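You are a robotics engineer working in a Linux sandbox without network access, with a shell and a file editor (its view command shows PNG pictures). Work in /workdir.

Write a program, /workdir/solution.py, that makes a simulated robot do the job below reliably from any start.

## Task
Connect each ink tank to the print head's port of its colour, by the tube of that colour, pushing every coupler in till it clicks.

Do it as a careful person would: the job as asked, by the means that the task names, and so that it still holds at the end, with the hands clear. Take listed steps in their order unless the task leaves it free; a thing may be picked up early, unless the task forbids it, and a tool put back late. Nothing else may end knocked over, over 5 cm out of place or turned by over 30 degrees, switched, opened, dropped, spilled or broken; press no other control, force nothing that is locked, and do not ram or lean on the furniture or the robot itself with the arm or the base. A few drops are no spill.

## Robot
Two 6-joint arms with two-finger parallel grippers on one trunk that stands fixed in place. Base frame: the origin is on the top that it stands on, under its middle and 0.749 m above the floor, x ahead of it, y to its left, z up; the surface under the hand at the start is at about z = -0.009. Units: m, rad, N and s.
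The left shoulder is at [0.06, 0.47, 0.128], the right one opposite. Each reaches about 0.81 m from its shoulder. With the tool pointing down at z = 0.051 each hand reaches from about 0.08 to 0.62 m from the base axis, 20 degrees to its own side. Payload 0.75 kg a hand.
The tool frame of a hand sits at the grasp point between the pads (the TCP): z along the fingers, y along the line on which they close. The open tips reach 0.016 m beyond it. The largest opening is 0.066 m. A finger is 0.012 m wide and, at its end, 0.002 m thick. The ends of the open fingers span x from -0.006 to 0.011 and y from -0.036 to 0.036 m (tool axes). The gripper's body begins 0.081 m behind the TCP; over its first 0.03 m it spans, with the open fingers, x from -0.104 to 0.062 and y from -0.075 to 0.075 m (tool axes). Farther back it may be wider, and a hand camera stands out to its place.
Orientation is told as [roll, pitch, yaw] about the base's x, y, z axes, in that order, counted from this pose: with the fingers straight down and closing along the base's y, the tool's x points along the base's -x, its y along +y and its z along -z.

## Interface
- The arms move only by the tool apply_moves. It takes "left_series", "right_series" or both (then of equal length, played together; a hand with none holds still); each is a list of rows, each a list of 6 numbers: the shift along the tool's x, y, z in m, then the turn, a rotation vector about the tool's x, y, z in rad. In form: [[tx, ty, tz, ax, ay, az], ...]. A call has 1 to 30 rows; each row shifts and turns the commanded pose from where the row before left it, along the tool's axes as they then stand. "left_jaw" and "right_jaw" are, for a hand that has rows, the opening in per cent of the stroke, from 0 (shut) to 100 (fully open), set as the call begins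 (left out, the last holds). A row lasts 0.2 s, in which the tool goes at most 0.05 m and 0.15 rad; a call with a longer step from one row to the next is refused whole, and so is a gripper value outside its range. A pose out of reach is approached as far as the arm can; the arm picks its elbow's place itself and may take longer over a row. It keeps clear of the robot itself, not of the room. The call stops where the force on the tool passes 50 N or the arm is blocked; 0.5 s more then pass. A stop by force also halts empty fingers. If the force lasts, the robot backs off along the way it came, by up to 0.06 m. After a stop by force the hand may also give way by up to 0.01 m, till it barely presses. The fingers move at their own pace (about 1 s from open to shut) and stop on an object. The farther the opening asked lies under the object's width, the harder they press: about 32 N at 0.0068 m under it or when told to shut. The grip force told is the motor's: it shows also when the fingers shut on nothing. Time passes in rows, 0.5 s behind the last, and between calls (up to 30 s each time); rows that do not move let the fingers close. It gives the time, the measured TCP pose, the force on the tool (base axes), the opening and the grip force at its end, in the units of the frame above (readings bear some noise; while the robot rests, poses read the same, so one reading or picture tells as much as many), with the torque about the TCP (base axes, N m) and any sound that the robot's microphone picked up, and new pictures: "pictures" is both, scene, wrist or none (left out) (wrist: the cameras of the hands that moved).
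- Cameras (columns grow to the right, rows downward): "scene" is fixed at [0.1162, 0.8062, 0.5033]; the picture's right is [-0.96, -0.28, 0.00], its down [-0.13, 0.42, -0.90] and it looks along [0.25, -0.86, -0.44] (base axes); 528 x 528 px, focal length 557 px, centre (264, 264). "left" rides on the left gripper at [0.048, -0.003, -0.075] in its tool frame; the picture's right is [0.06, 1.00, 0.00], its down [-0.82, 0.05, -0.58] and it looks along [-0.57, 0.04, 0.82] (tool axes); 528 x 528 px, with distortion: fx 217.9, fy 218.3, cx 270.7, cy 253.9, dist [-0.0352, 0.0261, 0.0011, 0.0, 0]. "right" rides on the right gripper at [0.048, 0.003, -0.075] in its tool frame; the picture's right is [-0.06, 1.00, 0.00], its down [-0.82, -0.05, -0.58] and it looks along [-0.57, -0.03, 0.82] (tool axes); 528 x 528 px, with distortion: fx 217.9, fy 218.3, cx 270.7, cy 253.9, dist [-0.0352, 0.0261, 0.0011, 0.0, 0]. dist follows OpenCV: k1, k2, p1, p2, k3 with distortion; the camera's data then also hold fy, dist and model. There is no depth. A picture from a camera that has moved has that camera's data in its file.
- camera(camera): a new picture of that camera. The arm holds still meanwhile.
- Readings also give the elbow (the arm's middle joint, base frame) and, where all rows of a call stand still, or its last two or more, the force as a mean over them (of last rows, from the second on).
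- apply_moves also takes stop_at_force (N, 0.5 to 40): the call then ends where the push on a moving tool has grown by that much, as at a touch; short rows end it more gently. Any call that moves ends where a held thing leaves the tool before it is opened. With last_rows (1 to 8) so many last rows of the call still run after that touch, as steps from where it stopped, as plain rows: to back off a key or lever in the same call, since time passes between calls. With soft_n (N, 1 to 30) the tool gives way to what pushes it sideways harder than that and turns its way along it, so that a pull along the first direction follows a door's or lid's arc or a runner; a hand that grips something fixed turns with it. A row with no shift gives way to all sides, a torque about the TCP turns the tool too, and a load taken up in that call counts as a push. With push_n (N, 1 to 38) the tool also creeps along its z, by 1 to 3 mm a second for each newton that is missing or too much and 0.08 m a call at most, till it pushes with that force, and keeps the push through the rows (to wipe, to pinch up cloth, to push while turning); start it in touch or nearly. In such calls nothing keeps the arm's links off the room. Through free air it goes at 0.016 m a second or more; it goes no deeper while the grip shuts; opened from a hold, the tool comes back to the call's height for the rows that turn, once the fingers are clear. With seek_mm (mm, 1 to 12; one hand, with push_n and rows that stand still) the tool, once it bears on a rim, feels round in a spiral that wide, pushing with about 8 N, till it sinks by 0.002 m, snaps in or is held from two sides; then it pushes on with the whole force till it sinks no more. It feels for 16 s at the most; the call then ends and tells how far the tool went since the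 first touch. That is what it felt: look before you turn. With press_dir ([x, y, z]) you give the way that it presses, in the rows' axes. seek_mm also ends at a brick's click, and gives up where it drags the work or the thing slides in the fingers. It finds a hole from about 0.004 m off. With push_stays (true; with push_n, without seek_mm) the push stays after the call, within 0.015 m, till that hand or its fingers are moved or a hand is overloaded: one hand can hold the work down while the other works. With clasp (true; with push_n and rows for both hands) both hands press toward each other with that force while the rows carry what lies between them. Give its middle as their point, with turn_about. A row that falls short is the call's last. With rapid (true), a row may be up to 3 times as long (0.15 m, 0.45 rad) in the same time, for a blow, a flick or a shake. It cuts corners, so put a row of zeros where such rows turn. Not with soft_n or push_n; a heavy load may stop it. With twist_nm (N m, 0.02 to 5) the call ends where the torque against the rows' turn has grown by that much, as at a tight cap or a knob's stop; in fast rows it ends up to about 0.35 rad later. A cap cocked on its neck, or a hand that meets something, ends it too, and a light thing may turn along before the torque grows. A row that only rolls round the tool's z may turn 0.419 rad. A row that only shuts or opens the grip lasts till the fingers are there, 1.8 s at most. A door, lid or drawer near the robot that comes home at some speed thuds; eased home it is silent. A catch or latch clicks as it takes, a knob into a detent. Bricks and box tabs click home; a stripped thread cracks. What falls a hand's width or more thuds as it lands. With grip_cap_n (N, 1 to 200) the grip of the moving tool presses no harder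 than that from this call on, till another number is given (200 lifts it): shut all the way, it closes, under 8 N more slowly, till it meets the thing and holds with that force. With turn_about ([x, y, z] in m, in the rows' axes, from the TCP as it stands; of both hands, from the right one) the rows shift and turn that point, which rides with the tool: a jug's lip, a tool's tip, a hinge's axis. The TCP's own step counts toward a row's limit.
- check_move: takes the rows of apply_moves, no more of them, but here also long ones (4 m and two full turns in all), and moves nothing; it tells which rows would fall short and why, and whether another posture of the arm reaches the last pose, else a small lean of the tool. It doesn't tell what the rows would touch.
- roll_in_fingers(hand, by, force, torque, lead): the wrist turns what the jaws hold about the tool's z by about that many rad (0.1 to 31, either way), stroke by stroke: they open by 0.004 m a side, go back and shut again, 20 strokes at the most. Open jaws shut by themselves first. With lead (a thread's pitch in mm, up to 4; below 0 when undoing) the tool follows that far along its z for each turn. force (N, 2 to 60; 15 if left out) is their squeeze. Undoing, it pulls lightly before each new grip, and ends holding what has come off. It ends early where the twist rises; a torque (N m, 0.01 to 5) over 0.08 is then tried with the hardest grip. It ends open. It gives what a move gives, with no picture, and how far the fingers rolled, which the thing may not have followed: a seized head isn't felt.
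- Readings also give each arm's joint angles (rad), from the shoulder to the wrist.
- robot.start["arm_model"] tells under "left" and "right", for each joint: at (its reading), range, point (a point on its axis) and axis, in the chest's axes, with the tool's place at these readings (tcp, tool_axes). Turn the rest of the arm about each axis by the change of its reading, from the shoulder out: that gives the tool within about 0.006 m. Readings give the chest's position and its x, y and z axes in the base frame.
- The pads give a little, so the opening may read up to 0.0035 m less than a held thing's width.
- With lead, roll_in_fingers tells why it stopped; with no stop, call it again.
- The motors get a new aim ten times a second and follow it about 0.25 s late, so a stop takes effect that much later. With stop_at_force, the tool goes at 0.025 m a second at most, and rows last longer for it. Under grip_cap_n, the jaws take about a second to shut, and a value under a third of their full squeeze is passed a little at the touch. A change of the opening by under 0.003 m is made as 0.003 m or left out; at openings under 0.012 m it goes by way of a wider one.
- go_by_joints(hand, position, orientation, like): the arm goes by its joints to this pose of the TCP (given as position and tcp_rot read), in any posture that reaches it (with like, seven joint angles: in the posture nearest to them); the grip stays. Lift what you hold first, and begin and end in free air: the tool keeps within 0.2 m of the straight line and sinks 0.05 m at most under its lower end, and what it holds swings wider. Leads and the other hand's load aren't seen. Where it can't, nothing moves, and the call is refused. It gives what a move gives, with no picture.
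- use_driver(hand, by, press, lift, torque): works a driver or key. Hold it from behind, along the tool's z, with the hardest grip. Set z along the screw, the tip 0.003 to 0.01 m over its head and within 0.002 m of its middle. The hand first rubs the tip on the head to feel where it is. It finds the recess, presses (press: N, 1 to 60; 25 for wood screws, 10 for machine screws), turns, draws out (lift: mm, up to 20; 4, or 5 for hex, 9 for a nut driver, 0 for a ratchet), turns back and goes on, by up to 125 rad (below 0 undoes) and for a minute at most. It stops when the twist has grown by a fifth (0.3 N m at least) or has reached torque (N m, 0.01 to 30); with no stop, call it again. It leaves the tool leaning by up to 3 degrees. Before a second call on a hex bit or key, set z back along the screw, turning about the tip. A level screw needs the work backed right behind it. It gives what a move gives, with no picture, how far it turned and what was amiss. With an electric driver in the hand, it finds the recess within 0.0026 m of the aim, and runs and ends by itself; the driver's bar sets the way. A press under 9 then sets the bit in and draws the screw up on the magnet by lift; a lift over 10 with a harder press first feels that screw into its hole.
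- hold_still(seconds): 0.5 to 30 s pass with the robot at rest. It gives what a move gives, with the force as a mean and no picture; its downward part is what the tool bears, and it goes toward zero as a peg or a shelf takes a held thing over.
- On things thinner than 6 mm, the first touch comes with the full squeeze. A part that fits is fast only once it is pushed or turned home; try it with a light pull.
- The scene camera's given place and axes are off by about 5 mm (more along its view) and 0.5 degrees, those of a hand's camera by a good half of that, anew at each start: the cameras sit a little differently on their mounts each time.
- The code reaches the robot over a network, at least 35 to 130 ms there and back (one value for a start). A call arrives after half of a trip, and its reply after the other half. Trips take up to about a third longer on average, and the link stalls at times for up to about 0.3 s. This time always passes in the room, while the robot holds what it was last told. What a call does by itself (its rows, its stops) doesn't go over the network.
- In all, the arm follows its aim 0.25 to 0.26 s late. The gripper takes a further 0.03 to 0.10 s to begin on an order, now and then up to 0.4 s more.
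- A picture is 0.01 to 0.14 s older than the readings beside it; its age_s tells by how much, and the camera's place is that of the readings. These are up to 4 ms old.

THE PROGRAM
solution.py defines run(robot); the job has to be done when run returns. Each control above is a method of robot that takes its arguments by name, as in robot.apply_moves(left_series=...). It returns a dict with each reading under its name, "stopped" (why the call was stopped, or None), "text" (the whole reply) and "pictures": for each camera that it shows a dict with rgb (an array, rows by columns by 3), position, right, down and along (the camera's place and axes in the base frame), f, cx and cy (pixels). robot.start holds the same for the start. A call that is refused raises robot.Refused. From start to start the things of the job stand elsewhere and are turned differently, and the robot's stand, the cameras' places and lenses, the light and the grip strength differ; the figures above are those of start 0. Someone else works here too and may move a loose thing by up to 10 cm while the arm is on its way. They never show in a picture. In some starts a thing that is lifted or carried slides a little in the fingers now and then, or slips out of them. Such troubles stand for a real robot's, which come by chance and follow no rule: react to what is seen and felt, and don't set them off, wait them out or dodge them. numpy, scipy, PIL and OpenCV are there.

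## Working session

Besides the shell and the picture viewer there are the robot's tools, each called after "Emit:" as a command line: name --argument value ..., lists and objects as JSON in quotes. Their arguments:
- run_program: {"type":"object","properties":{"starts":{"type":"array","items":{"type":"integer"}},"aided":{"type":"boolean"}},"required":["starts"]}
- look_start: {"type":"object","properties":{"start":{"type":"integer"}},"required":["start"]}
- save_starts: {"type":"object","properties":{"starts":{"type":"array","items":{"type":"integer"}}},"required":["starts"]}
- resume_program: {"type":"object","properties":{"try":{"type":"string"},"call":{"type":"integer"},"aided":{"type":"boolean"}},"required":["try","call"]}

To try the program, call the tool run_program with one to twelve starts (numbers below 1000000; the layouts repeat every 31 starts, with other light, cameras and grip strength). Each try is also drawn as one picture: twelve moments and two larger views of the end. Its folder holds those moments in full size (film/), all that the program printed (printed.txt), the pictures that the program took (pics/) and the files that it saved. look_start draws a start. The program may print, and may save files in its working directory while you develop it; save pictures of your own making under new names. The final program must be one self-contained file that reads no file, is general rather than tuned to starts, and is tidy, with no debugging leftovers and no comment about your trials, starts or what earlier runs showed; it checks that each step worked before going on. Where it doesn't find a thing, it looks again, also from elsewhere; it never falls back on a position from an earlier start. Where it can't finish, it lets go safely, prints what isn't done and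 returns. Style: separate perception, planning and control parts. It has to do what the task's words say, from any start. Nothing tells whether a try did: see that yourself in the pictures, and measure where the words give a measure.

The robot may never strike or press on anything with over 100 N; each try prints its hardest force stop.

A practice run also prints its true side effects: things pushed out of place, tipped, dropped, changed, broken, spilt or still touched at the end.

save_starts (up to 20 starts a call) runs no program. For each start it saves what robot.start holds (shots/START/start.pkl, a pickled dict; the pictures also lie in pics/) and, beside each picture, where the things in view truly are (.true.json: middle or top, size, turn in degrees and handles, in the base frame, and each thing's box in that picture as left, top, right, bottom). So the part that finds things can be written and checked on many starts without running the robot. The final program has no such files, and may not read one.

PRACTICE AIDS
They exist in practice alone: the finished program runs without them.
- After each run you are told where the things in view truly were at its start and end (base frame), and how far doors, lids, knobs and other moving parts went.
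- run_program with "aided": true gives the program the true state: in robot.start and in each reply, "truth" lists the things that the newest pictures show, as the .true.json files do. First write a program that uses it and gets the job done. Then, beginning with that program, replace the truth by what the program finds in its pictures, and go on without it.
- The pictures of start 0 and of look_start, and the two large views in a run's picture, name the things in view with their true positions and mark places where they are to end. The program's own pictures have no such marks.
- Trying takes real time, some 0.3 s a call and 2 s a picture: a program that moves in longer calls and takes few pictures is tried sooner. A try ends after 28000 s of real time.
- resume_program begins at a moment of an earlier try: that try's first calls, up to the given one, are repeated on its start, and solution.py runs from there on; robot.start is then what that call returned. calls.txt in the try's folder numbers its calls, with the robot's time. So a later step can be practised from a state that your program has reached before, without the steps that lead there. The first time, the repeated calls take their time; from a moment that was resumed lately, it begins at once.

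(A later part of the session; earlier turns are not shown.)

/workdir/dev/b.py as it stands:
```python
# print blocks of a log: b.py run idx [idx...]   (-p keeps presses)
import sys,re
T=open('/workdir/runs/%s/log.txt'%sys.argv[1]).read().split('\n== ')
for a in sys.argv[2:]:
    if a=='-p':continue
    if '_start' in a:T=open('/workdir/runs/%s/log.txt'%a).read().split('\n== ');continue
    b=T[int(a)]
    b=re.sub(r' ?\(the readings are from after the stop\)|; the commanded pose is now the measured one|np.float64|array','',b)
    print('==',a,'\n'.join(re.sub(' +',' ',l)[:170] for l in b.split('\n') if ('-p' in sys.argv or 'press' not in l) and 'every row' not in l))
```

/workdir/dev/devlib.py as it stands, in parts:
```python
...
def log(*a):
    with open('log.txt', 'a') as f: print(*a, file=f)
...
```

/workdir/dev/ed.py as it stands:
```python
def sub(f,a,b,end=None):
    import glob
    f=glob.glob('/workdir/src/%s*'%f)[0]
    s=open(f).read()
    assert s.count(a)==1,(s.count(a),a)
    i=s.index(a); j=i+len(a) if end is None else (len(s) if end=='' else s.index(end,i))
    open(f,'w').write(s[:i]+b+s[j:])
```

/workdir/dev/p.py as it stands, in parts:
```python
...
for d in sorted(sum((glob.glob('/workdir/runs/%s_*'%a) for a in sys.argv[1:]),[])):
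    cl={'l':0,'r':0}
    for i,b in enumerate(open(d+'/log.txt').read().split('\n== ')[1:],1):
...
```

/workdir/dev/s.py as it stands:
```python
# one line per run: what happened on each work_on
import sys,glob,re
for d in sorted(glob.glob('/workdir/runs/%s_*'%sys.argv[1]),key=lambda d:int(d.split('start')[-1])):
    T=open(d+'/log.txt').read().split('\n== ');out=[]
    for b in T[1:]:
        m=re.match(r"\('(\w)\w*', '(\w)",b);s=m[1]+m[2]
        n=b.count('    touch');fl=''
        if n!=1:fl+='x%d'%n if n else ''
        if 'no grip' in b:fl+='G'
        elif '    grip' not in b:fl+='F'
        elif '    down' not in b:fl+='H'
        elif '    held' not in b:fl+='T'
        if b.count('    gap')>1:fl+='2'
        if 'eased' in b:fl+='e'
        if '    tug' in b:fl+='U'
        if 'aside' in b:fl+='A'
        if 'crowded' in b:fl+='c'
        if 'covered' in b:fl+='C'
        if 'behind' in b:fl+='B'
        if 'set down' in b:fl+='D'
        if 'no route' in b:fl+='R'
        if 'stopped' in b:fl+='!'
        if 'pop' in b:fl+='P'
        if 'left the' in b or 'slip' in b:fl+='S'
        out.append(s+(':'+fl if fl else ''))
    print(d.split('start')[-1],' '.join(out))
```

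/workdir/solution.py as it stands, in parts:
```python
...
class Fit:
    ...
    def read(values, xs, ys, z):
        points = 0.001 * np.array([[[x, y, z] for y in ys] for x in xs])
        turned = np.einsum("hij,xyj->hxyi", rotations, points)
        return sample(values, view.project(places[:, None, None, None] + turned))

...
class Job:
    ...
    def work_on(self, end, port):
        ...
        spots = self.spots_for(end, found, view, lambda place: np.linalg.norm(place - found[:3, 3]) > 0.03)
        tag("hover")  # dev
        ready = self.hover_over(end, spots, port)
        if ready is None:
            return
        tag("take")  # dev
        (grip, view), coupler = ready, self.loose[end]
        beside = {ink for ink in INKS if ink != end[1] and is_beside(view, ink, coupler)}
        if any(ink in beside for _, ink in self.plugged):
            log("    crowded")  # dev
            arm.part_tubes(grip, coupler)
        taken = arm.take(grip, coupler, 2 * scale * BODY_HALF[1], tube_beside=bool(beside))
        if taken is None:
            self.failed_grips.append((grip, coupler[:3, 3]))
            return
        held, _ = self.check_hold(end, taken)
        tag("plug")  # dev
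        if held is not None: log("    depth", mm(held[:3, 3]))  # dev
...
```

```bash
cd /workdir && cat > dev/build.py <<'EOF'
import sys,glob,dis,builtins,ast,types,re
fs=sorted(glob.glob('/workdir/src/*.py'))
final=''.join(l for f in fs for l in open(f) if not l.rstrip().endswith('# dev'))
dev=''.join(open(f).read() for f in fs[:1]+['/workdir/dev/devlib.py']+fs[1:]+[a for a in sys.argv[1:] if a!='final'])
def codes(c):
    yield c
    for k in c.co_consts:
        if isinstance(k,types.CodeType): yield from codes(k)
def check(text,name,unused):
    c=compile(text,'solution.py','exec');m=types.ModuleType('m');sys.modules['m']=m;exec(c,m.__dict__);bad=0
    used=set();attrs=set();stored=set()
    for k in codes(c):
        for i in dis.get_instructions(k):
            if i.opname in('LOAD_GLOBAL','LOAD_NAME'):
                used.add(i.argval)
                if i.opname=='LOAD_GLOBAL' and i.argval not in m.__dict__ and not hasattr(builtins,i.argval): print(name,'UNDEFINED',i.argval,'in',k.co_name);bad=1
            if i.opname in('LOAD_ATTR','LOAD_METHOD'):attrs.add(i.argval)
            if i.opname=='STORE_ATTR':stored.add(i.argval)
    tree=ast.parse(text)
    members={n.name for cl in ast.walk(tree) if isinstance(cl,ast.ClassDef) for n in cl.body if isinstance(n,ast.FunctionDef)}
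    members|={n.target.id for cl in ast.walk(tree) if isinstance(cl,ast.ClassDef) for n in cl.body if isinstance(n,ast.AnnAssign)}
    for n in ast.walk(tree):
        if isinstance(n,ast.Attribute) and isinstance(n.value,ast.Name) and n.value.id in('self','arm','planner','view','grip','survey') and n.attr not in members|stored:
            print(name,'NO MEMBER',n.value.id,n.attr,n.lineno);bad=1
    if unused:
        u=[n for n in m.__dict__ if n not in used and not n.startswith('__') and n!='run']+[n for n in members|stored if n not in attrs and not n.startswith('__')]
        for f in ast.walk(tree):
            if isinstance(f,ast.FunctionDef):
                st={n.id for n in ast.walk(f) if isinstance(n,ast.Name) and isinstance(n.ctx,ast.Store)}|{a.arg for a in f.args.args}
                ld={n.id for n in ast.walk(f) if isinstance(n,ast.Name) and isinstance(n.ctx,ast.Load)}
                u+=[f.name+':'+x for x in st-ld-{'_','self'}]
        if u:print('unused',u)
    return bad
if check(final,'final',1)|check(dev,'dev',0):sys.exit('NOT BUILT')
out=final if 'final' in sys.argv else dev
open('/workdir/solution.py','w').write(out);print(len(out.splitlines()),'lines')
EOF
python3 dev/build.py
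cat > /tmp/e.py <<'EOF'
exec(open('/workdir/dev/ed.py').read())
sub('60','''        if any(ink in beside for _, ink in self.plugged):
''','''        crowded = any(ink in beside for _, ink in self.plugged)
        if crowded:
''')
EOF
python3 /tmp/e.py; python3 dev/build.py
sed -i "s#^    T=open(d+'/log.txt')#    if not glob.glob(d+'/log.txt'):continue\n    T=open(d+'/log.txt')#" dev/s.py
sed -i "s#^    cl={'l':0,'r':0}#    if not glob.glob(d+'/log.txt'):continue\n    cl={'l':0,'r':0}#" dev/p.py
cat > dev/r.sh <<'EOF'
cd /workdir; python3 dev/s.py $1; for f in runs/$1_*/printed.txt; do tail -n 3 $f | cut -c1-150; done; grep "!" runs/$1_*/log.txt | cut -c10-150 | head -20; python3 dev/p.py $1 | grep -v "depth\|aside\|^force" | cut -c1-200 | tr -s ' '
EOF
bash dev/r.sh 021; df -h /workdir | tail -1; du -sh runs
```

```text
final UNDEFINED crowded in work_on
final NO MEMBER self JOINTS 122
final NO MEMBER self JOINTS 123
final NO MEMBER self JOINTS 181
final NO MEMBER self JOINTS 124
final NO MEMBER self JOINTS 125
dev UNDEFINED crowded in work_on
dev NO MEMBER self JOINTS 155
dev NO MEMBER self JOINTS 156
dev NO MEMBER self JOINTS 214
dev NO MEMBER self JOINTS 157
dev NO MEMBER self JOINTS 158
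final NO MEMBER self JOINTS 122
final NO MEMBER self JOINTS 123
final NO MEMBER self JOINTS 181
final NO MEMBER self JOINTS 124
final NO MEMBER self JOINTS 125
dev NO MEMBER self JOINTS 155
dev NO MEMBER self JOINTS 156
dev NO MEMBER self JOINTS 214
dev NO MEMBER self JOINTS 157
dev NO MEMBER self JOINTS 158
31 ly ry:x3 lc rc rb lb rm lm:x2
32 ry ly rc lc lb rb lm rm
33 ry ly rc lc rb lb rm lm
48 rc lc lc:FB ry ly:D ly:! rb lb rm lm
55 rc rc:FB lc:G lc:GUD ry ly lc rb lb lm rm
59 rc ry ly:D ly lb:c lc lc:FB rb rm lm
61 rc:D ry ly:D ly:T2 ly:T2 lc rc ly lb:T lb:H rb lb rm:D rm lm
79 rc lc:D lc ry:x2 ly:2D ly rb lb lb:FB rm lm
start48/log.txt:   ! 316.2 left take ["left hand out of reach, approached as far as the arm can: row 3 (row 3: the arm would meet the robot's
start48/log.txt:   ! 316.9 left take ["left hand out of reach, approached as far as the arm can: row 1 (row 1: the arm would meet the robot's
start48/log.txt:   ! 338.5 left take ['stopped in row 1 (left hand): the force on the tool passed its limit at 62 N (the readings are from af
start61/log.txt:   ! 463.6 left take ["left hand out of reach, approached as far as the arm can: row 3 (row 3: the arm would meet the robot's
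start61/log.txt:   ! 464.4 left take ["left hand out of reach, approached as far as the arm can: row 1 (row 1: the arm would meet the robot's
start61/log.txt:   ! 465.2 left take ["left hand out of reach, approached as far as the arm can: row 1 (row 1: the arm would meet the robot's
start61/log.txt:   ! 466.0 left take ["left hand out of reach, approached as far as the arm can: row 1 (row 1: the arm would meet the robot's
start61/log.txt:   ! 466.8 left take ["left hand out of reach, approached as far as the arm can: row 1 (row 1: the arm would meet the robot's
60 8
touch ok [[-0.5 0.1 0.5 0.9 1.6]
 [-1. -0.5 -0.1 0.3 1.2]
 [-1.3 -0.8 -0.5 0. 0.8]]
touch miss [-0.8 1. 3.3] [-0.3 1.5 0.5] [-0.3 0. -0.9] [-0.8 1.3 -1.1]
021_start48 2 30.5 7:2.3/-2.8/13 9:4.8/-2.9/19 11:6.3/-2.7/28 13:7.2/-3.0/34 15:8.5/-2.6/42
021_start55 1 32.5 7:3.3/-1.0/17 9:4.8/-0.9/26 11:5.7/-1.0/28 13:7.4/-0.7/33 15:8.1/-0.7/34 17:8.2/-0.7/40
021_start59 6 33.4 7:2.4/-3.2/14 9:4.9/-3.1/21 11:6.0/-3.1/30 13:6.8/-3.2/35
021_start79 8 27.7 7:4.5/0.2/13 9:6.4/0.5/23 11:6.8/0.5/29 13:7.1/0.5/30 15:8.3/0.7/36 17:10.1/0.8/39
/dev/vda        252G  4.0G   78G   5% /
2.5G	runsNOT BUILT
NOT BUILT
```

```bash
cd /workdir && python3 - <<'EOF'
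s=open('dev/build.py').read()
s=s.replace("    for n in ast.walk(tree):\n        if isinstance(n,ast.Attribute)","    members|={t.id for cl in ast.walk(tree) if isinstance(cl,ast.ClassDef) for n in cl.body if isinstance(n,ast.Assign) for t in n.targets}\n    for n in ast.walk(tree):\n        if isinstance(n,ast.Attribute)")
open('dev/build.py','w').write(s)
EOF
python3 dev/build.py
```

```text
1895 lines
```

Emit:
run_program --starts '[34,35,41,42,51,92,110,76]'

```text
start 34: the program ran to its end; ended at 535 s after 265 calls; force stops 0; side effects: none; picture: runs/023_start34/film.png
truly, at the start (base frame, m): magenta ink tube middle [0.092, 0.07, -0.003]; magenta coupler middle [0.043, 0.327, 0.001], turned 58.0 degrees; magenta coupler middle [0.107, -0.193, 0.001], turned 97.0 degrees; black ink tube middle [0.26, 0.262, -0.002]; black coupler middle [0.388, 0.489, 0.001], turned 64.0 degrees; black coupler middle [0.207, 0.01, 0.002], turned -89.0 degrees; cyan ink tube middle [0.212, 0.087, -0.003]; cyan coupler middle [0.25, 0.347, 0.001], turned -81.0 degrees; cyan coupler middle [0.162, -0.173, 0.001], turned 43.0 degrees; yellow ink tube middle [0.345, -0.027, -0.003]; yellow coupler middle [0.363, 0.236, 0.001], turned 66.0 degrees; yellow coupler middle [0.378, -0.287, 0.001], turned 105.0 degrees
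truly, at the end (base frame, m): magenta ink tube middle [0.3, 0.108, 0.029]; magenta coupler middle [0.404, 0.301, 0.043], turned 131.0 degrees; magenta coupler middle [0.378, -0.091, 0.042], turned 100.0 degrees; black ink tube middle [0.279, 0.11, 0.016]; black coupler middle [0.397, 0.194, 0.042], turned 42.0 degrees; black coupler middle [0.381, -0.047, 0.042], turned 118.0 degrees; cyan ink tube middle [0.295, 0.176, 0.015]; cyan coupler middle [0.407, 0.355, 0.043], turned 151.0 degrees; cyan coupler middle [0.384, -0.002, 0.042], turned 149.0 degrees; yellow ink tube middle [0.271, 0.176, 0.015]; yellow coupler middle [0.4, 0.248, 0.042], turned -5.0 degrees; yellow coupler middle [0.387, 0.041, 0.042], turned -98.0 degrees; leaf print fabric bolt middle [0.608, -0.408, 0.017], turned -7.0 degrees

start 35: the program ran to its end; ended at 527 s after 278 calls; force stops 0; side effects: none; picture: runs/023_start35/film.png
truly, at the start (base frame, m): magenta ink tube middle [0.221, 0.087, -0.004]; magenta coupler middle [0.175, 0.338, 0.001], turned 62.0 degrees; magenta coupler middle [0.176, -0.166, 0.001], turned 72.0 degrees; black ink tube middle [0.293, 0.258, -0.002]; black coupler middle [0.259, 0.518, 0.001], turned 108.0 degrees; black coupler middle [0.376, 0.011, 0.001], turned -63.0 degrees; cyan ink tube middle [0.315, 0.068, -0.004]; cyan coupler middle [0.353, 0.327, 0.001], turned 78.0 degrees; cyan coupler middle [0.31, -0.19, 0.001], turned 108.0 degrees; yellow ink tube middle [0.385, 0.087, -0.004]; yellow coupler middle [0.368, 0.351, 0.001], turned 85.0 degrees; yellow coupler middle [0.389, -0.177, 0.001], turned 79.0 degrees
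truly, at the end (base frame, m): magenta ink tube middle [0.362, 0.143, 0.028]; magenta coupler middle [0.447, 0.344, 0.041], turned 137.0 degrees; magenta coupler middle [0.459, -0.048, 0.041], turned 73.0 degrees; black ink tube middle [0.338, 0.145, 0.017]; black coupler middle [0.45, 0.238, 0.041], turned 75.0 degrees; black coupler middle [0.458, -0.005, 0.041], turned -92.0 degrees; cyan ink tube middle [0.351, 0.203, 0.017]; cyan coupler middle [0.446, 0.396, 0.041], turned 91.0 degrees; cyan coupler middle [0.456, 0.039, 0.041], turned -89.0 degrees; yellow ink tube middle [0.325, 0.203, 0.015]; yellow coupler middle [0.449, 0.291, 0.041], turned 1.0 degrees; yellow coupler middle [0.455, 0.082, 0.041], turned -90.0 degrees

start 41: the program ran to its end; ended at 654 s after 327 calls; force stops 0; side effects: none; picture: runs/023_start41/film.png
truly, at the start (base frame, m): magenta ink tube middle [0.181, 0.101, -0.007]; magenta coupler middle [0.129, 0.35, -0.002], turned 110.0 degrees; magenta coupler middle [0.119, -0.144, -0.002], turned 48.0 degrees; black ink tube middle [0.374, 0.168, -0.007]; black coupler middle [0.307, 0.424, -0.002], turned 96.0 degrees; black coupler middle [0.442, -0.087, -0.002], turned 117.0 degrees; cyan ink tube middle [0.261, -0.027, -0.007]; cyan coupler middle [0.295, 0.219, -0.002], turned -72.0 degrees; cyan coupler middle [0.315, -0.279, -0.002], turned -10.0 degrees; yellow ink tube middle [0.392, 0.1, -0.006]; yellow coupler middle [0.364, 0.359, -0.002], turned 130.0 degrees; yellow coupler middle [0.364, -0.16, -0.002], turned 40.0 degrees
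truly, at the end (base frame, m): magenta ink tube middle [0.343, 0.071, 0.024]; magenta coupler middle [0.415, 0.276, 0.038], turned -86.0 degrees; magenta coupler middle [0.454, -0.112, 0.037], turned -93.0 degrees; black ink tube middle [0.313, 0.037, 0.012]; black coupler middle [0.427, 0.172, 0.038], turned 82.0 degrees; black coupler middle [0.45, -0.07, 0.038], turned 156.0 degrees; cyan ink tube middle [0.327, 0.132, 0.02]; cyan coupler middle [0.411, 0.329, 0.038], turned 100.0 degrees; cyan coupler middle [0.446, -0.027, 0.038], turned -152.0 degrees; yellow ink tube middle [0.308, 0.092, 0.01]; yellow coupler middle [0.42, 0.224, 0.038], turned 39.0 degrees; yellow coupler middle [0.441, 0.016, 0.038], turned -85.0 degrees; table sign middle [0.639, 0.647, 0.036], turned -70.0 degrees

start 42: the program ran to its end; ended at 517 s after 281 calls; force stops 0; side effects: none; picture: runs/023_start42/film.png
truly, at the start (base frame, m): magenta ink tube middle [0.16, 0.05, -0.002]; magenta coupler middle [0.117, 0.305, 0.003], turned 89.0 degrees; magenta coupler middle [0.112, -0.2, 0.003], turned 51.0 degrees; black ink tube middle [0.207, 0.16, -0.002]; black coupler middle [0.209, 0.422, 0.003], turned 78.0 degrees; black coupler middle [0.275, -0.083, 0.003], turned 174.0 degrees; cyan ink tube middle [0.306, 0.025, -0.002]; cyan coupler middle [0.274, 0.287, 0.003], turned 85.0 degrees; cyan coupler middle [0.339, -0.237, 0.003], turned 90.0 degrees; yellow ink tube middle [0.358, 0.122, -0.002]; yellow coupler middle [0.384, 0.376, 0.003], turned 96.0 degrees; yellow coupler middle [0.4, -0.117, 0.003], turned -104.0 degrees
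truly, at the end (base frame, m): magenta ink tube middle [0.329, 0.088, 0.03]; magenta coupler middle [0.404, 0.291, 0.043], turned -173.0 degrees; magenta coupler middle [0.436, -0.097, 0.042], turned -32.0 degrees; black ink tube middle [0.297, 0.057, 0.018]; black coupler middle [0.413, 0.188, 0.042], turned 47.0 degrees; black coupler middle [0.433, -0.055, 0.042], turned 119.0 degrees; cyan ink tube middle [0.315, 0.155, 0.016]; cyan coupler middle [0.4, 0.343, 0.042], turned 56.0 degrees; cyan coupler middle [0.43, -0.013, 0.042], turned 167.0 degrees; yellow ink tube middle [0.29, 0.114, 0.016]; yellow coupler middle [0.408, 0.239, 0.042], turned -49.0 degrees; yellow coupler middle [0.425, 0.03, 0.042], turned -99.0 degrees; table sign middle [0.632, 0.658, 0.044], turned -71.0 degrees

start 51: the program ran to its end; ended at 543 s after 282 calls; force stops 0; side effects: none; picture: runs/023_start51/film.png
truly, at the start (base frame, m): magenta ink tube middle [0.189, 0.001, 0.003]; magenta coupler middle [0.183, 0.255, 0.007], turned -29.0 degrees; magenta coupler middle [0.17, -0.261, 0.007], turned 104.0 degrees; black ink tube middle [0.268, 0.102, 0.003]; black coupler middle [0.208, 0.346, 0.007], turned -89.0 degrees; black coupler middle [0.222, -0.15, 0.007], turned -71.0 degrees; cyan ink tube middle [0.29, 0.032, 0.003]; cyan coupler middle [0.282, 0.297, 0.007], turned 84.0 degrees; cyan coupler middle [0.297, -0.232, 0.007], turned 87.0 degrees; yellow ink tube middle [0.341, -0.038, 0.003]; yellow coupler middle [0.317, 0.193, 0.007], turned 52.0 degrees; yellow coupler middle [0.374, -0.249, 0.008], turned -110.0 degrees
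truly, at the end (base frame, m): magenta ink tube middle [0.313, 0.032, 0.037]; magenta coupler middle [0.386, 0.236, 0.049], turned 139.0 degrees; magenta coupler middle [0.415, -0.156, 0.048], turned 163.0 degrees; black ink tube middle [0.282, 0.016, 0.021]; black coupler middle [0.394, 0.128, 0.049], turned 16.0 degrees; black coupler middle [0.411, -0.112, 0.048], turned 170.0 degrees; cyan ink tube middle [0.295, 0.101, 0.021]; cyan coupler middle [0.382, 0.29, 0.049], turned 44.0 degrees; cyan coupler middle [0.408, -0.068, 0.048], turned -132.0 degrees; yellow ink tube middle [0.271, 0.053, 0.021]; yellow coupler middle [0.39, 0.182, 0.048], turned -49.0 degrees; yellow coupler middle [0.405, -0.024, 0.049], turned 119.0 degrees; table sign middle [0.621, 0.599, 0.047], turned -72.0 degrees; leaf print fabric bolt middle [0.686, -0.439, 0.025], turned 1.0 degrees

start 92: the program ran to its end; ended at 764 s after 401 calls; force stops 0; side effects: none; picture: runs/023_start92/film.png
truly, at the start (base frame, m): magenta ink tube middle [0.116, -0.013, 0.001]; magenta coupler middle [0.09, 0.242, 0.005], turned 89.0 degrees; magenta coupler middle [0.029, -0.245, 0.005], turned 25.0 degrees; black ink tube middle [0.169, 0.141, 0.002]; black coupler middle [0.169, 0.394, 0.005], turned 107.0 degrees; black coupler middle [0.099, -0.109, 0.005], turned -100.0 degrees; cyan ink tube middle [0.319, 0.159, 0.001]; cyan coupler middle [0.38, 0.41, 0.005], turned 36.0 degrees; cyan coupler middle [0.331, -0.102, 0.005], turned 94.0 degrees; yellow ink tube middle [0.296, -0.015, 0.001]; yellow coupler middle [0.282, 0.247, 0.005], turned 101.0 degrees; yellow coupler middle [0.37, -0.25, 0.005], turned 59.0 degrees; leaf print fabric bolt middle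 [0.54, -0.449, 0.021], turned -10.0 degrees
truly, at the end (base frame, m): magenta ink tube middle [0.26, 0.084, 0.032]; magenta coupler middle [0.373, 0.269, 0.045], turned 138.0 degrees; magenta coupler middle [0.329, -0.118, 0.045], turned 128.0 degrees; black ink tube middle [0.223, 0.065, 0.02]; black coupler middle [0.361, 0.166, 0.045], turned 110.0 degrees; black coupler middle [0.334, -0.076, 0.045], turned -177.0 degrees; cyan ink tube middle [0.277, 0.159, 0.022]; cyan coupler middle [0.379, 0.32, 0.045], turned 51.0 degrees; cyan coupler middle [0.338, -0.034, 0.045], turned 137.0 degrees; yellow ink tube middle [0.243, 0.077, 0.019]; yellow coupler middle [0.367, 0.217, 0.044], turned -23.0 degrees; yellow coupler middle [0.343, 0.007, 0.045], turned 101.0 degrees; leaf print fabric bolt middle [0.54, -0.449, 0.021], turned -10.0 degrees; table sign middle [0.669, 0.583, 0.049], turned -83.0 degrees

start 110: the program ran to its end; ended at 697 s after 376 calls; force stops 0; side effects: none; picture: runs/023_start110/film.png
truly, at the start (base frame, m): magenta ink tube middle [0.152, 0.101, -0.003]; magenta coupler middle [0.204, 0.358, 0.001], turned -5.0 degrees; magenta coupler middle [0.14, -0.16, 0.001], turned 91.0 degrees; black ink tube middle [0.272, 0.065, -0.003]; black coupler middle [0.257, 0.324, 0.006], turned 140.0 degrees; black coupler middle [0.279, -0.196, 0.001], turned 107.0 degrees; cyan ink tube middle [0.379, 0.229, -0.003]; cyan coupler middle [0.359, 0.49, 0.001], turned 76.0 degrees; cyan coupler middle [0.386, -0.034, 0.001], turned 84.0 degrees; yellow ink tube middle [0.322, 0.156, -0.002]; yellow coupler middle [0.225, 0.375, 0.003], turned 6.0 degrees; yellow coupler middle [0.377, -0.098, 0.002],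 turned -171.0 degrees
truly, at the end (base frame, m): magenta ink tube middle [0.327, 0.172, 0.028]; magenta coupler middle [0.397, 0.376, 0.04], turned 154.0 degrees; magenta coupler middle [0.441, -0.009, 0.04], turned -9.0 degrees; black ink tube middle [0.298, 0.134, 0.016]; black coupler middle [0.408, 0.275, 0.04], turned -51.0 degrees; black coupler middle [0.437, 0.032, 0.04], turned -86.0 degrees; cyan ink tube middle [0.312, 0.238, 0.013]; cyan coupler middle [0.391, 0.427, 0.04], turned 33.0 degrees; cyan coupler middle [0.43, 0.074, 0.04], turned -88.0 degrees; yellow ink tube middle [0.297, 0.193, 0.013]; yellow coupler middle [0.402, 0.326, 0.04], turned 12.0 degrees; yellow coupler middle [0.427, 0.115, 0.04], turned -84.0 degrees

start 76: the program ran to its end; ended at 603 s after 335 calls; force stops 0; side effects: none; picture: runs/023_start76/film.png
truly, at the start (base frame, m): magenta ink tube middle [0.141, -0.132, -0.003]; magenta coupler middle [0.031, 0.1, 0.001], turned -176.0 degrees; magenta coupler middle [0.282, -0.326, 0.002], turned -74.0 degrees; black ink tube middle [0.171, -0.041, -0.003]; black coupler middle [0.185, 0.209, 0.001], turned -35.0 degrees; black coupler middle [0.23, -0.295, 0.001], turned -83.0 degrees; cyan ink tube middle [0.333, -0.088, -0.003]; cyan coupler middle [0.285, 0.169, 0.002], turned -77.0 degrees; cyan coupler middle [0.311, -0.345, 0.001], turned 45.0 degrees; yellow ink tube middle [0.335, 0.036, -0.003]; yellow coupler middle [0.225, 0.272, 0.001], turned -89.0 degrees; yellow coupler middle [0.412, -0.211, 0.001], turned 65.0 degrees
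truly, at the end (base frame, m): magenta ink tube middle [0.301, 0.002, 0.029]; magenta coupler middle [0.367, 0.211, 0.041], turned 157.0 degrees; magenta coupler middle [0.412, -0.175, 0.041], turned 74.0 degrees; black ink tube middle [0.27, -0.033, 0.014]; black coupler middle [0.38, 0.109, 0.04], turned 48.0 degrees; black coupler middle [0.407, -0.133, 0.04], turned -122.0 degrees; cyan ink tube middle [0.283, 0.065, 0.015]; cyan coupler middle [0.362, 0.262, 0.04], turned 8.0 degrees; cyan coupler middle [0.403, -0.091, 0.04], turned -151.0 degrees; yellow ink tube middle [0.28, 0.034, 0.016]; yellow coupler middle [0.374, 0.161, 0.04], turned -84.0 degrees; yellow coupler middle [0.397, -0.05, 0.041], turned 10.0 degrees; table sign middle [0.584, 0.585, 0.045], turned -70.0 degrees; leaf print fabric bolt middle [0.692, -0.449, 0.017], turned 3.0 degrees
```

```bash
cd /workdir; bash dev/r.sh 023
```

```text
34 ry ly lb rb rc lc rm lm
35 ry:x2 ly lb rb rc lc rm lm
41 lb rb:G rb:GUD rb:x2 ly ry rc lc lm:c rm rm:FB
42 ly ry rc lc lb:e rb rm lm
51 ry ly rc lc lb rb:D rb rm lm
76 ry:D ry rc lc:c ly ly:FB lb rb:x2 rm lm:!S lm
92 rc:D ry ly lc rc:x3 lb:G lb:TeUD rb lb rm:e lm
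110 rc:D rc rc:FB rc:FB lc ry:x3 ly:eD ly rb lb:eD lb rm lm:ec
start76/log.txt:   ! 536.2 left plug ['stopped in row 5 (left hand): the held thing left the tool; the commanded pose is now the measured one
61 11
touch ok [[-0.7 -0.1 0.4 0.7 1.6]
 [-1.3 -0.2 0.1 0.4 1.1]
 [-1.2 -0.7 -0.3 0.1 0.9]]
touch miss [ 0.3 -1.1 0. ] [ 0.4 0.6 -1.8] [-0.7 2.4 -0.1] [-0.9 -0.8 -3.7] [0.8 0.5 1.3] [-0.7 -0.9 -0.1] [-0.1 0.2 1.3]
023_start110 2 32.9 7:2.7/-3.6/13 9:6.0/-3.5/25 11:7.2/-3.5/31 13:7.6/-3.5/36
023_start41 10 30.3 7:4.0/0.4/14 9:6.6/0.3/23 11:7.4/0.5/27 13:8.4/0.5/30 15:10.5/0.5/37
023_start76 5 23.4 7:4.6/-1.7/16 9:9.6/-1.2/19 11:9.7/-1.5/35 13:9.8/-1.5/34 15:9.8/-1.5/40
023_start76 10 19.9 7:11.4/3.4/0
```

View /workdir/runs/023_start76/film.png

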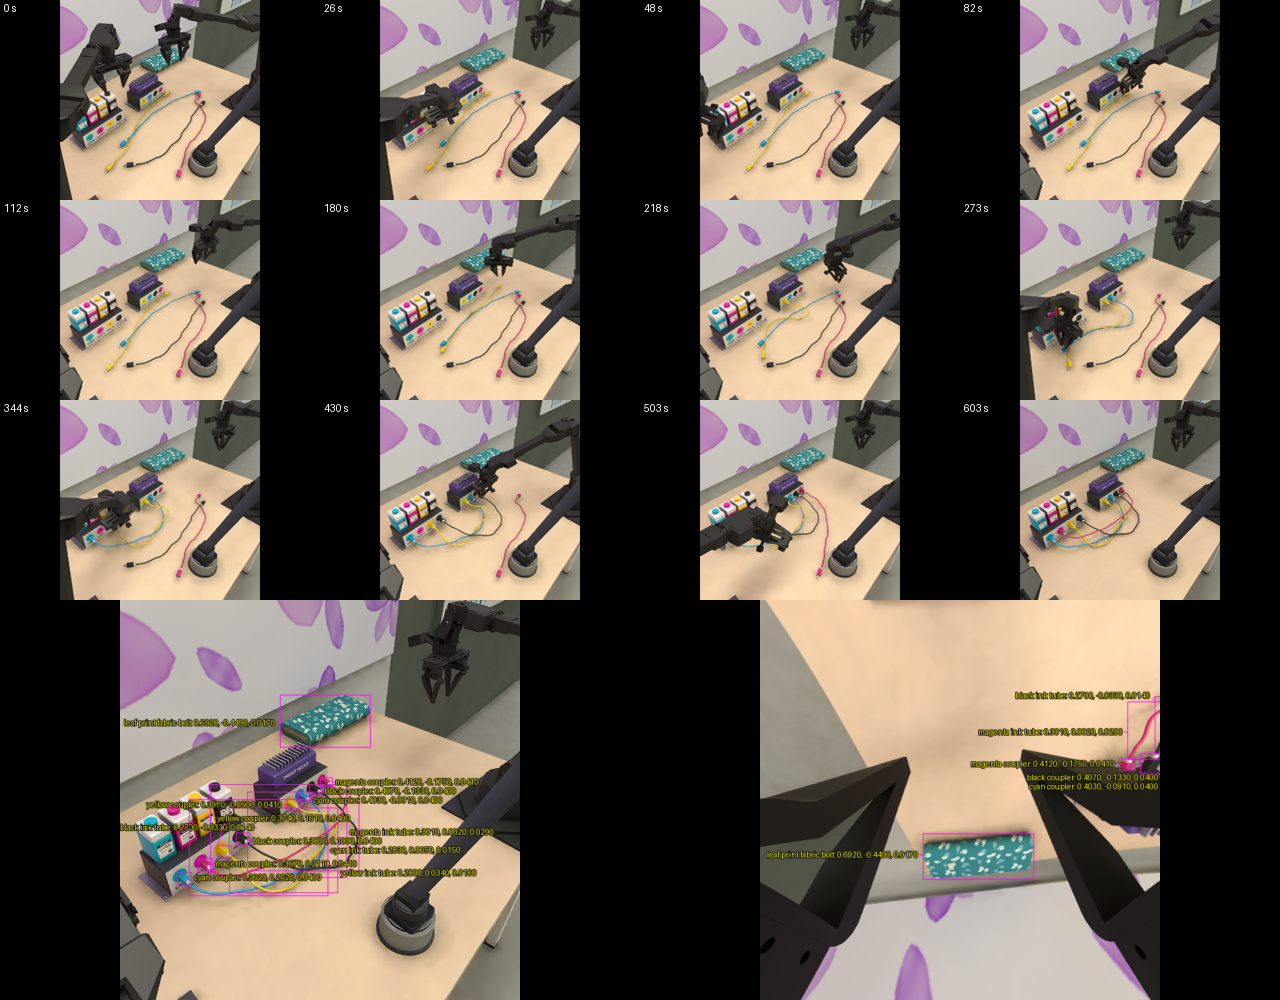

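```bash
cd /workdir && python3 dev/b.py 023_start76 10 11 -p | cut -c1-170; echo; python3 dev/b.py 023_start110 2 3 4 -p | cut -c1-170
```

```text
== 10 ('left', 'magenta') t 491 views 28 33
 saw lm(39,94,0,111|0.96)
 grip 20.0 33.0 False clear 11.4
 saw lm(40,91,0,116|1.09)
 down [-0.2 -0.8 0.9] [-0. -0.2 -0.3] [0.1 0.8 2.2]
 down [-0.2 1. -1.2] [-0.2 0.3 0.3] [ 1.2 -0.6 7.1]
 gap 3.5 19.9
 held [-4. -0.5 0.4] [-0.3 4.6 0.6] 0.61 0.55 4.2
 depth [ 7.8 -0.5 14.8]
 held [-2.2 -0.3 -0.9] [-0.8 1.4 1.6] 0.55 0.53 3.0
 disc [-0. -0.2 0.1] [0. 0. 0.] 17 1.00 0.22 [0. 0. 0.]
 near [-6.1 0.2 0.7]
 touch [-2.3 -1. -1. ]
 ! 536.2 left plug ['stopped in row 5 (left hand): the held thing left the tool']
 press 7 [11.4 3. 3.4] [ 0.5 -1.5 -0. ] [-0. 0. -0.] 3
 press 0 [9.2 4.2 0.7] [ 0.2 0.1 -0.2] [ 2. -4. 3.] 3
 seat magenta [ 6.2 -1.9 0. ] [3.1 0.3 0.3] 0.12 0.35 7
 press -1 [ 4.6 4.8 -2.5] [ 0.4 0.4 -0.1] [-5. 6. 1.] 3
 press -2 [-1.3 5.9 -6.6] [0.7 0.9 0. ] [-5. 6. 1.] 3
== 11 ('left', 'magenta') t 543 views 34 33
 saw lm(318,223,0,70|1.10)
 grip 20.0 0.0 False clear 6.8
 saw lm(318,225,0,68|1.27)
 down [ 1.2 -1.1 -0.5] [ 0. -0.2 0.1] [ 1.7 -1.4 3. ]
 gap -0.4 24.4
 held [-2.7 0.3 3.6] [-0.2 22.1 -0.8] 0.94 0.38 0.0
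 depth [2.7 0.3 7. ]
 held [-3.9 0.2 4.6] [-0.6 21.3 -0.1] 0.81 0.35 0.0
 disc [0. 0.2 0. ] [-0. 0. -0.] 14 1.00 0.09 [0. 0. 0.]
 near [-6.6 1.2 -0.3]
 touch [ 0.6 -0.1 1. ]
 press 7 [ 5.7 -0.2 0.1] [ 0.7 -0.5 -0.6] [11. -5. 3.] 3
 press 9 [ 8.1 -0.7 -0.1] [ 0.8 -0.4 -0.7] [22. -7. -3.] 3
 press 11 [11.2 -0.2 0. ] [ 0.8 -0.5 -0.5] [24. -8. 0.] 4
 press 0.0 [11.3 -0.1 -0. ] [ 0.8 -0.4 -0.5] [ 1. -0. -2.] 4
 seat yellow [-1. 0. 0.] [22.7 -0.6 -2.4] 0.66 0.43 39
 seat cyan [-1.3 0.5 0.2] [ 0.9 -2. 7.1] 0.66 0.48 39
 seat black [-0.7 0.4 0. ] [-8.8 1.1 -0.2] 0.55 0.33 32
 seat magenta [-1.4 2.5 1.1] [ 6.7 -1.1 10.7] 0.53 0.44 31
 seat cyan [-1. 0.7 -0. ] [ 3.2 -0.7 1.7] 0.92 0.57 54
 seat yellow [-0.8 0.5 0.2] [ 5.9 -1.5 4.8] 0.64 0.46 38
 seat black [-0.3 -1.7 -0.8] [10. 0.3 -5.2] 0.53 0.33 31
 seat magenta [-0.1 0.2 -0.1] [-0.7 -1.2 -0.6] 0.90 0.44 53


== 2 ('right', 'cyan') t 179 views 13 16
 saw lb(256,326,0,99|0.63) rc(372,-29,0,-89|1.17) ry(378,-94,0,-80|0.95)
 grip 26.0 18.0 False clear 38.9
 saw rc(373,-34,0,-90|1.27) ry(379,-92,0,-79|0.87)
 down [ 0.2 1.7 -1.6] [0.3 0.3 0.4] [-3. -4.6 1.9]
 gap -0.5 32.9
 held [-3.4 0.1 5.8] [ 1.7 -3.3 -0.2] 1.00 0.34 0.0
 depth [4.1 0.1 9.1]
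 held [-3.6 0. 4.6] [ 1.1 1.3 -0.8] 0.93 0.33 0.0
 disc [-0. -0.1 0.3] [16. -0. -0.] 13 1.00 0.13 [0. 0. 0.]
 near [-5.8 1.2 -0.2]
 touch [-0.4 -0.9 -0.7]
 press 7 [ 2.7 -0.7 -3.6] [-0.3 -0.5 0.8] [13. 2. 4.] 0
 press 9 [ 6. -0.2 -3.5] [-0.5 -0.9 0.7] [24. 7. -0.] 0
 press 11 [ 7.2 0. -3.5] [-0.7 -0.9 0.5] [30. 10. -3.] 0
 press 13 [ 7.6 0.2 -3.5] [-0.9 -1. 0.6] [34. 12. -6.] 0
 press 0.0 [ 8. -0.7 -3.1] [-0.2 -0.6 0.2] [-5. -9. -2.] 0
 seat cyan [-5.1 -0.5 -0.3] [-0.5 -1.6 1. ] 0.86 0.35 51
== 3 ('right', 'cyan') t 230 views 13 21
 seat cyan [-5.2 -0.5 0.2] [11.1 -1.5 0.6] 0.87 0.47 52
 behind 16.0
 press 7 [ 1.1 3.4 -4.5] [-0.3 0.3 -0.2] [24. 6. -6.] 0
 press 0.0 [ 1.1 3.3 -4.3] [-0.4 0.2 -0.3] [ 2. 4. -2.] 0
== 4 ('right', 'cyan') t 245 views 13 23
 seat cyan [-4.3 0.5 0. ] [11. -1.1 -1.4] 0.90 0.43 54
 behind 16.0
 press 7 [8.1 0.3 0.4] [-0.2 -0.7 -0.1] [18. 6. -3.] 0
 press 9 [10.5 0.5 -0.3] [-0.8 -0.6 0.6] [23. 7. -1.] 1
 press 0.0 [10.5 -0.4 -1. ] [-0.1 -0.2 0. ] [3. 5. 1.] 1
```

```bash
cd /workdir && cat src/10_geometry.py src/30_calibration.py
```

```text
# ------------------------------------------------------------------ geometry

def other_side(side):
    return "right" if side == "left" else "left"


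def turn(vector):
    """Rotation matrix of a rotation vector."""
    return cv2.Rodrigues(np.asarray(vector, float))[0]


def turn_vector(rotation):
    return Rotation.from_matrix(rotation).as_rotvec()


def pose(position=(0, 0, 0), rotation=np.eye(3)):
    matrix = np.eye(4)
    matrix[:3, :3], matrix[:3, 3] = rotation, position
    return matrix


def level_pose(position, heading):
    return pose(position, turn(UP * heading))


def heading_of(frame):
    return np.arctan2(frame[1, 0], frame[0, 0])


def inverse(frame):
    return pose(-frame[:3, :3].T @ frame[:3, 3], frame[:3, :3].T)


def carry(frame, points):
    """Takes points from a frame's axes to its parent's."""
    return np.asarray(points, float) @ frame[:3, :3].T + frame[:3, 3]


def shifted(frame, shift):
    return pose(frame[:3, 3] + shift, frame[:3, :3])


def nudged(frame, step):
    """The frame after a shift and a turn along its own axes."""
    return frame @ pose(step[:3], turn(step[3:6]))


def step_between(start, end):
    relative = inverse(start) @ end
    return np.r_[relative[:3, 3], turn_vector(relative[:3, :3])]


def unit(vectors):
    return vectors / np.maximum(np.linalg.norm(vectors, axis=-1, keepdims=True), 1e-12)


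def wrapped(angle):
    return (angle + np.pi) % (2 * np.pi) - np.pi


def hand_rotation(heading=0.0, tilt=0.0, lean=0.0):
    """Fingers down, tilted toward the heading and then leaned about it."""
    return turn(UP * heading) @ turn([lean, 0, 0]) @ turn([0, -tilt, 0]) @ np.diag([-1.0, 1.0, -1.0])


def read_pose(reply, side):
    rotation = Rotation.from_euler("xyz", reply[side + "_tcp_rot"]).as_matrix()
    return pose(reply[side + "_position"], rotation @ hand_rotation())


class ArmModel:
    """An arm's kinematics, both as its motors read them and as they truly are.

    `errors` holds the calibration: six joint offsets, the shift of the arm's
    foot, and the shift and turn of the camera on its mount.
    """

    JOINTS = [0, 1, 3, 4, 5, 6]

    def __init__(self, start, side):
        model = start["arm_model"][side]
        chest = np.array(start["chest position"])
        self.side = side
        self.home = np.array(model["at"])[self.JOINTS]
        self.limits = np.array(model["range"])[self.JOINTS]
        self.points = np.array(model["point"])[self.JOINTS] + chest
        self.axes = unit(np.array(model["axis"])[self.JOINTS])
        self.twists = np.zeros((6, 4, 4))
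        self.twists[:, :3, :3] = np.cross(np.eye(3), self.axes[:, None])
        self.twists[:, :3, 3] = np.cross(self.points, self.axes)
        axes = Rotation.from_matrix(np.array(model["tool_axes"]).T).as_matrix()
        self.tool = pose(np.array(model["tcp"]) + chest, axes)
        picture = start["pictures"][side]
        axes = Rotation.from_matrix(np.array([picture[k] for k in ("right", "down", "along")]).T)
        self.mount = inverse(read_pose(start, side)) @ pose(picture["position"], axes.as_matrix())
        self.errors = np.zeros(15)

    def links(self, joints):
        """How each link has moved from the home posture, for one posture or many."""
        angles = (joints - self.home).T[..., None, None]
        moves = [np.eye(4) + np.sin(angle) * twist + (1 - np.cos(angle)) * squared
                 for angle, twist, squared in zip(angles, self.twists, self.twists @ self.twists)]
        return np.array(list(itertools.accumulate(moves, np.matmul)))

    def joint_places(self, links):
        return np.einsum("nij,nj->ni", links[:, :3, :3], self.points) + links[:, :3, 3]

    def read_tool(self, joints):
        return self.links(joints)[-1] @ self.tool

    def true_tool(self, joints):
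        return pose(self.errors[6:9]) @ self.read_tool(joints + self.errors[:6])

    def camera(self, joints):
        return self.true_tool(joints) @ nudged(self.mount, self.errors[9:15])

    def jacobian(self, joints):
        """The tool's pose as read, and its shift and turn for each joint's turn."""
        links = self.links(joints)
        tool = links[-1] @ self.tool
        axes = np.einsum("nij,nj->ni", links[:, :3, :3], self.axes)
        return tool, np.vstack([np.cross(axes, tool[:3, 3] - self.joint_places(links)).T, axes.T])

    def joints_read_as(self, goal, near):
        """Joint angles close to `near` at which the tool reads as `goal`, or None."""
        joints = np.array(near, float)
        for _ in range(25):
            tool, jacobian = self.jacobian(joints)
            miss = np.r_[goal[:3, 3] - tool[:3, 3], turn_vector(goal[:3, :3] @ tool[:3, :3].T)]
            if np.abs(miss).max() < 1e-5:
                return joints
            step = np.linalg.solve(jacobian.T @ jacobian + 1e-6 * np.eye(6), jacobian.T @ miss)
            joints += step * min(1.0, 0.4 / np.abs(step).max())
        return None

    def joints_for(self, goal, near):
        """Joint angles close to `near` at which the tool truly is at `goal`, or None."""
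        joints = self.joints_read_as(shifted(goal, -self.errors[6:9]), near + self.errors[:6])
        return None if joints is None else joints - self.errors[:6]

    def joints_in(self, reply):
        """A reply's joint angles, refined by its more finely told tool pose."""
        coarse = np.array(reply[self.side + "_joint angles"])[self.JOINTS]
        fine = self.joints_read_as(read_pose(reply, self.side), coarse)
        return coarse if fine is None or np.abs(fine - coarse).max() > 0.02 else fine


# --------------------------------------------------------------- calibration

ERROR_SPREAD = np.r_[np.array([1.5, 1.5, 1.5, 3, 2, 2]) * DEG, [0.006] * 3, 0.0025, 0.0025, 0.004, [0.4 * DEG] * 3]


@dataclass
class Station:
    """A row of ports. `shape` holds its middle, heading, spacing and the discs' scale."""
    order: list
    shape: np.ndarray

    @property
    def frame(self):
        return level_pose(self.shape[:3], self.shape[3])

    def offsets(self):
        return np.outer((np.arange(4) - 1.5) * self.shape[4], [0, 1, 0])

    def port(self, ink):
        return self.frame @ pose(self.offsets()[self.order.index(ink)])


class Survey:
    """Solves for the arms' errors, the stations and the table from what the cameras saw.

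    Landmarks are the ports' discs and the couplers at rest. A sighting is a
    landmark's place in the camera's axes, as it would be at nominal size.
    """

    def __init__(self, models):
        self.models = models
        self.general = np.array([0.0, 1.0])
        self.rows, self.marks, self.sightings = [], [], []

    @property
    def stations(self):
        """The two rows of discs that were seen most often, side by side and at a port's height."""
        counts = Counter(sighting[3] // 4 for sighting in self.sightings)
        stations = []
        for index in sorted(range(len(self.rows)), key=lambda index: -counts[index]):
            row = self.rows[index]
            if row.shape[2] < 0.11 and all(abs(row.shape[1] - other.shape[1]) > 0.15 for other in stations):
                stations.append(row)
        return stations[:2]

    @property
    def table(self):
        return self.general[0]

    @property
    def scale(self):
        return self.general[1]

    @property
    def rest_height(self):
        return self.table + self.scale * BODY_HALF[2]

    def forget_sightings(self):
        self.marks, self.sightings = [], []

    def add_discs(self, view, discs):
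        for row in find_rows(discs):
            order = sorted(INKS, key=lambda ink: row[ink][1])
            middle = np.mean(list(row.values()), axis=0)
            if all(np.linalg.norm(middle - station.shape[:3]) > 0.13 for station in self.rows):
                step = (row[order[3]] - row[order[0]]) / 3
                shape = np.r_[middle, np.arctan2(-step[0], step[1]), np.linalg.norm(step), 1.0]
                self.rows.append(Station(order, shape))
        for (ink, place), (index, station) in itertools.product(discs, enumerate(self.rows)):
            if np.linalg.norm(place - station.port(ink)[:3, 3]) < 0.06:
                self.sightings.append((view.model, view.joints, view.local(place), 4 * index + station.order.index(ink)))

    def add_coupler(self, view, ink, place):
        near = [k for k, mark in enumerate(self.marks) if mark[0] == ink and np.linalg.norm(mark[1] - place) < 0.06]
        if not near:
            near = [len(self.marks)]
            self.marks.append((ink, place.copy()))
        self.sightings.append((view.model, view.joints, view.local(place) / self.scale, -1 - near[-1]))

    def _misses(self):
        """For each sighting, its miss in bearing and in range, in standard deviations."""
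        places = np.vstack([carry(station.frame, station.offsets()) for station in self.rows]
                           + [mark[1] for mark in self.marks[::-1]])
        scales = np.r_[np.repeat([station.shape[5] for station in self.rows], 4), [self.scale] * len(self.marks)]
        owners, joints, seen, landmarks = self._columns
        cameras = np.zeros((len(seen), 4, 4))
        for model in self.models:
            cameras[owners == model] = model.camera(joints[owners == model])
        local = np.einsum("nij,ni->nj", cameras[:, :3, :3], places[landmarks] - cameras[:, :3, 3])
        distance = np.linalg.norm(seen, axis=1)
        bearing = (unit(local) - unit(seen)) / (0.0012 + np.where(landmarks < 0, 0.0002, 0) / distance)[:, None]
        size = np.where(landmarks < 0, BODY_HALF[1], DISC_RADIUS)
        ranging = np.log(np.linalg.norm(local, axis=1) / (distance * scales[landmarks])) / (0.001 * distance / size)
        return np.column_stack([bearing, ranging])

    def _residuals(self):
        def softened(misses):
            return (misses / (1 + np.sum(misses ** 2, axis=1, keepdims=True) / 4) ** 0.28).ravel()

        resting = np.array([mark[1][2] - self.rest_height for mark in self.marks]).reshape(-1, 1) / 0.0005
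        return np.concatenate([softened(self._misses()), softened(resting), (self.general - [0, 1]) / [0.01, 0.03],
                               [(station.shape[5] - 1) / 0.05 for station in self.rows],
                               *(model.errors / ERROR_SPREAD for model in self.models)])

    def solve(self):
        if not self.sightings:
            return
        self._columns = [np.array(column) for column in zip(*self.sightings)]
        blocks = ([self.general] + [model.errors for model in self.models]
                  + [station.shape for station in self.rows] + [mark[1] for mark in self.marks])
        ends = np.cumsum([len(block) for block in blocks])

        def residuals(values):
            for block, part in zip(blocks, np.split(values, ends)):
                block[:] = part
            return self._residuals()

        residuals(least_squares(residuals, np.concatenate(blocks), x_scale=0.01, ftol=1e-4, max_nfev=25).x)
```

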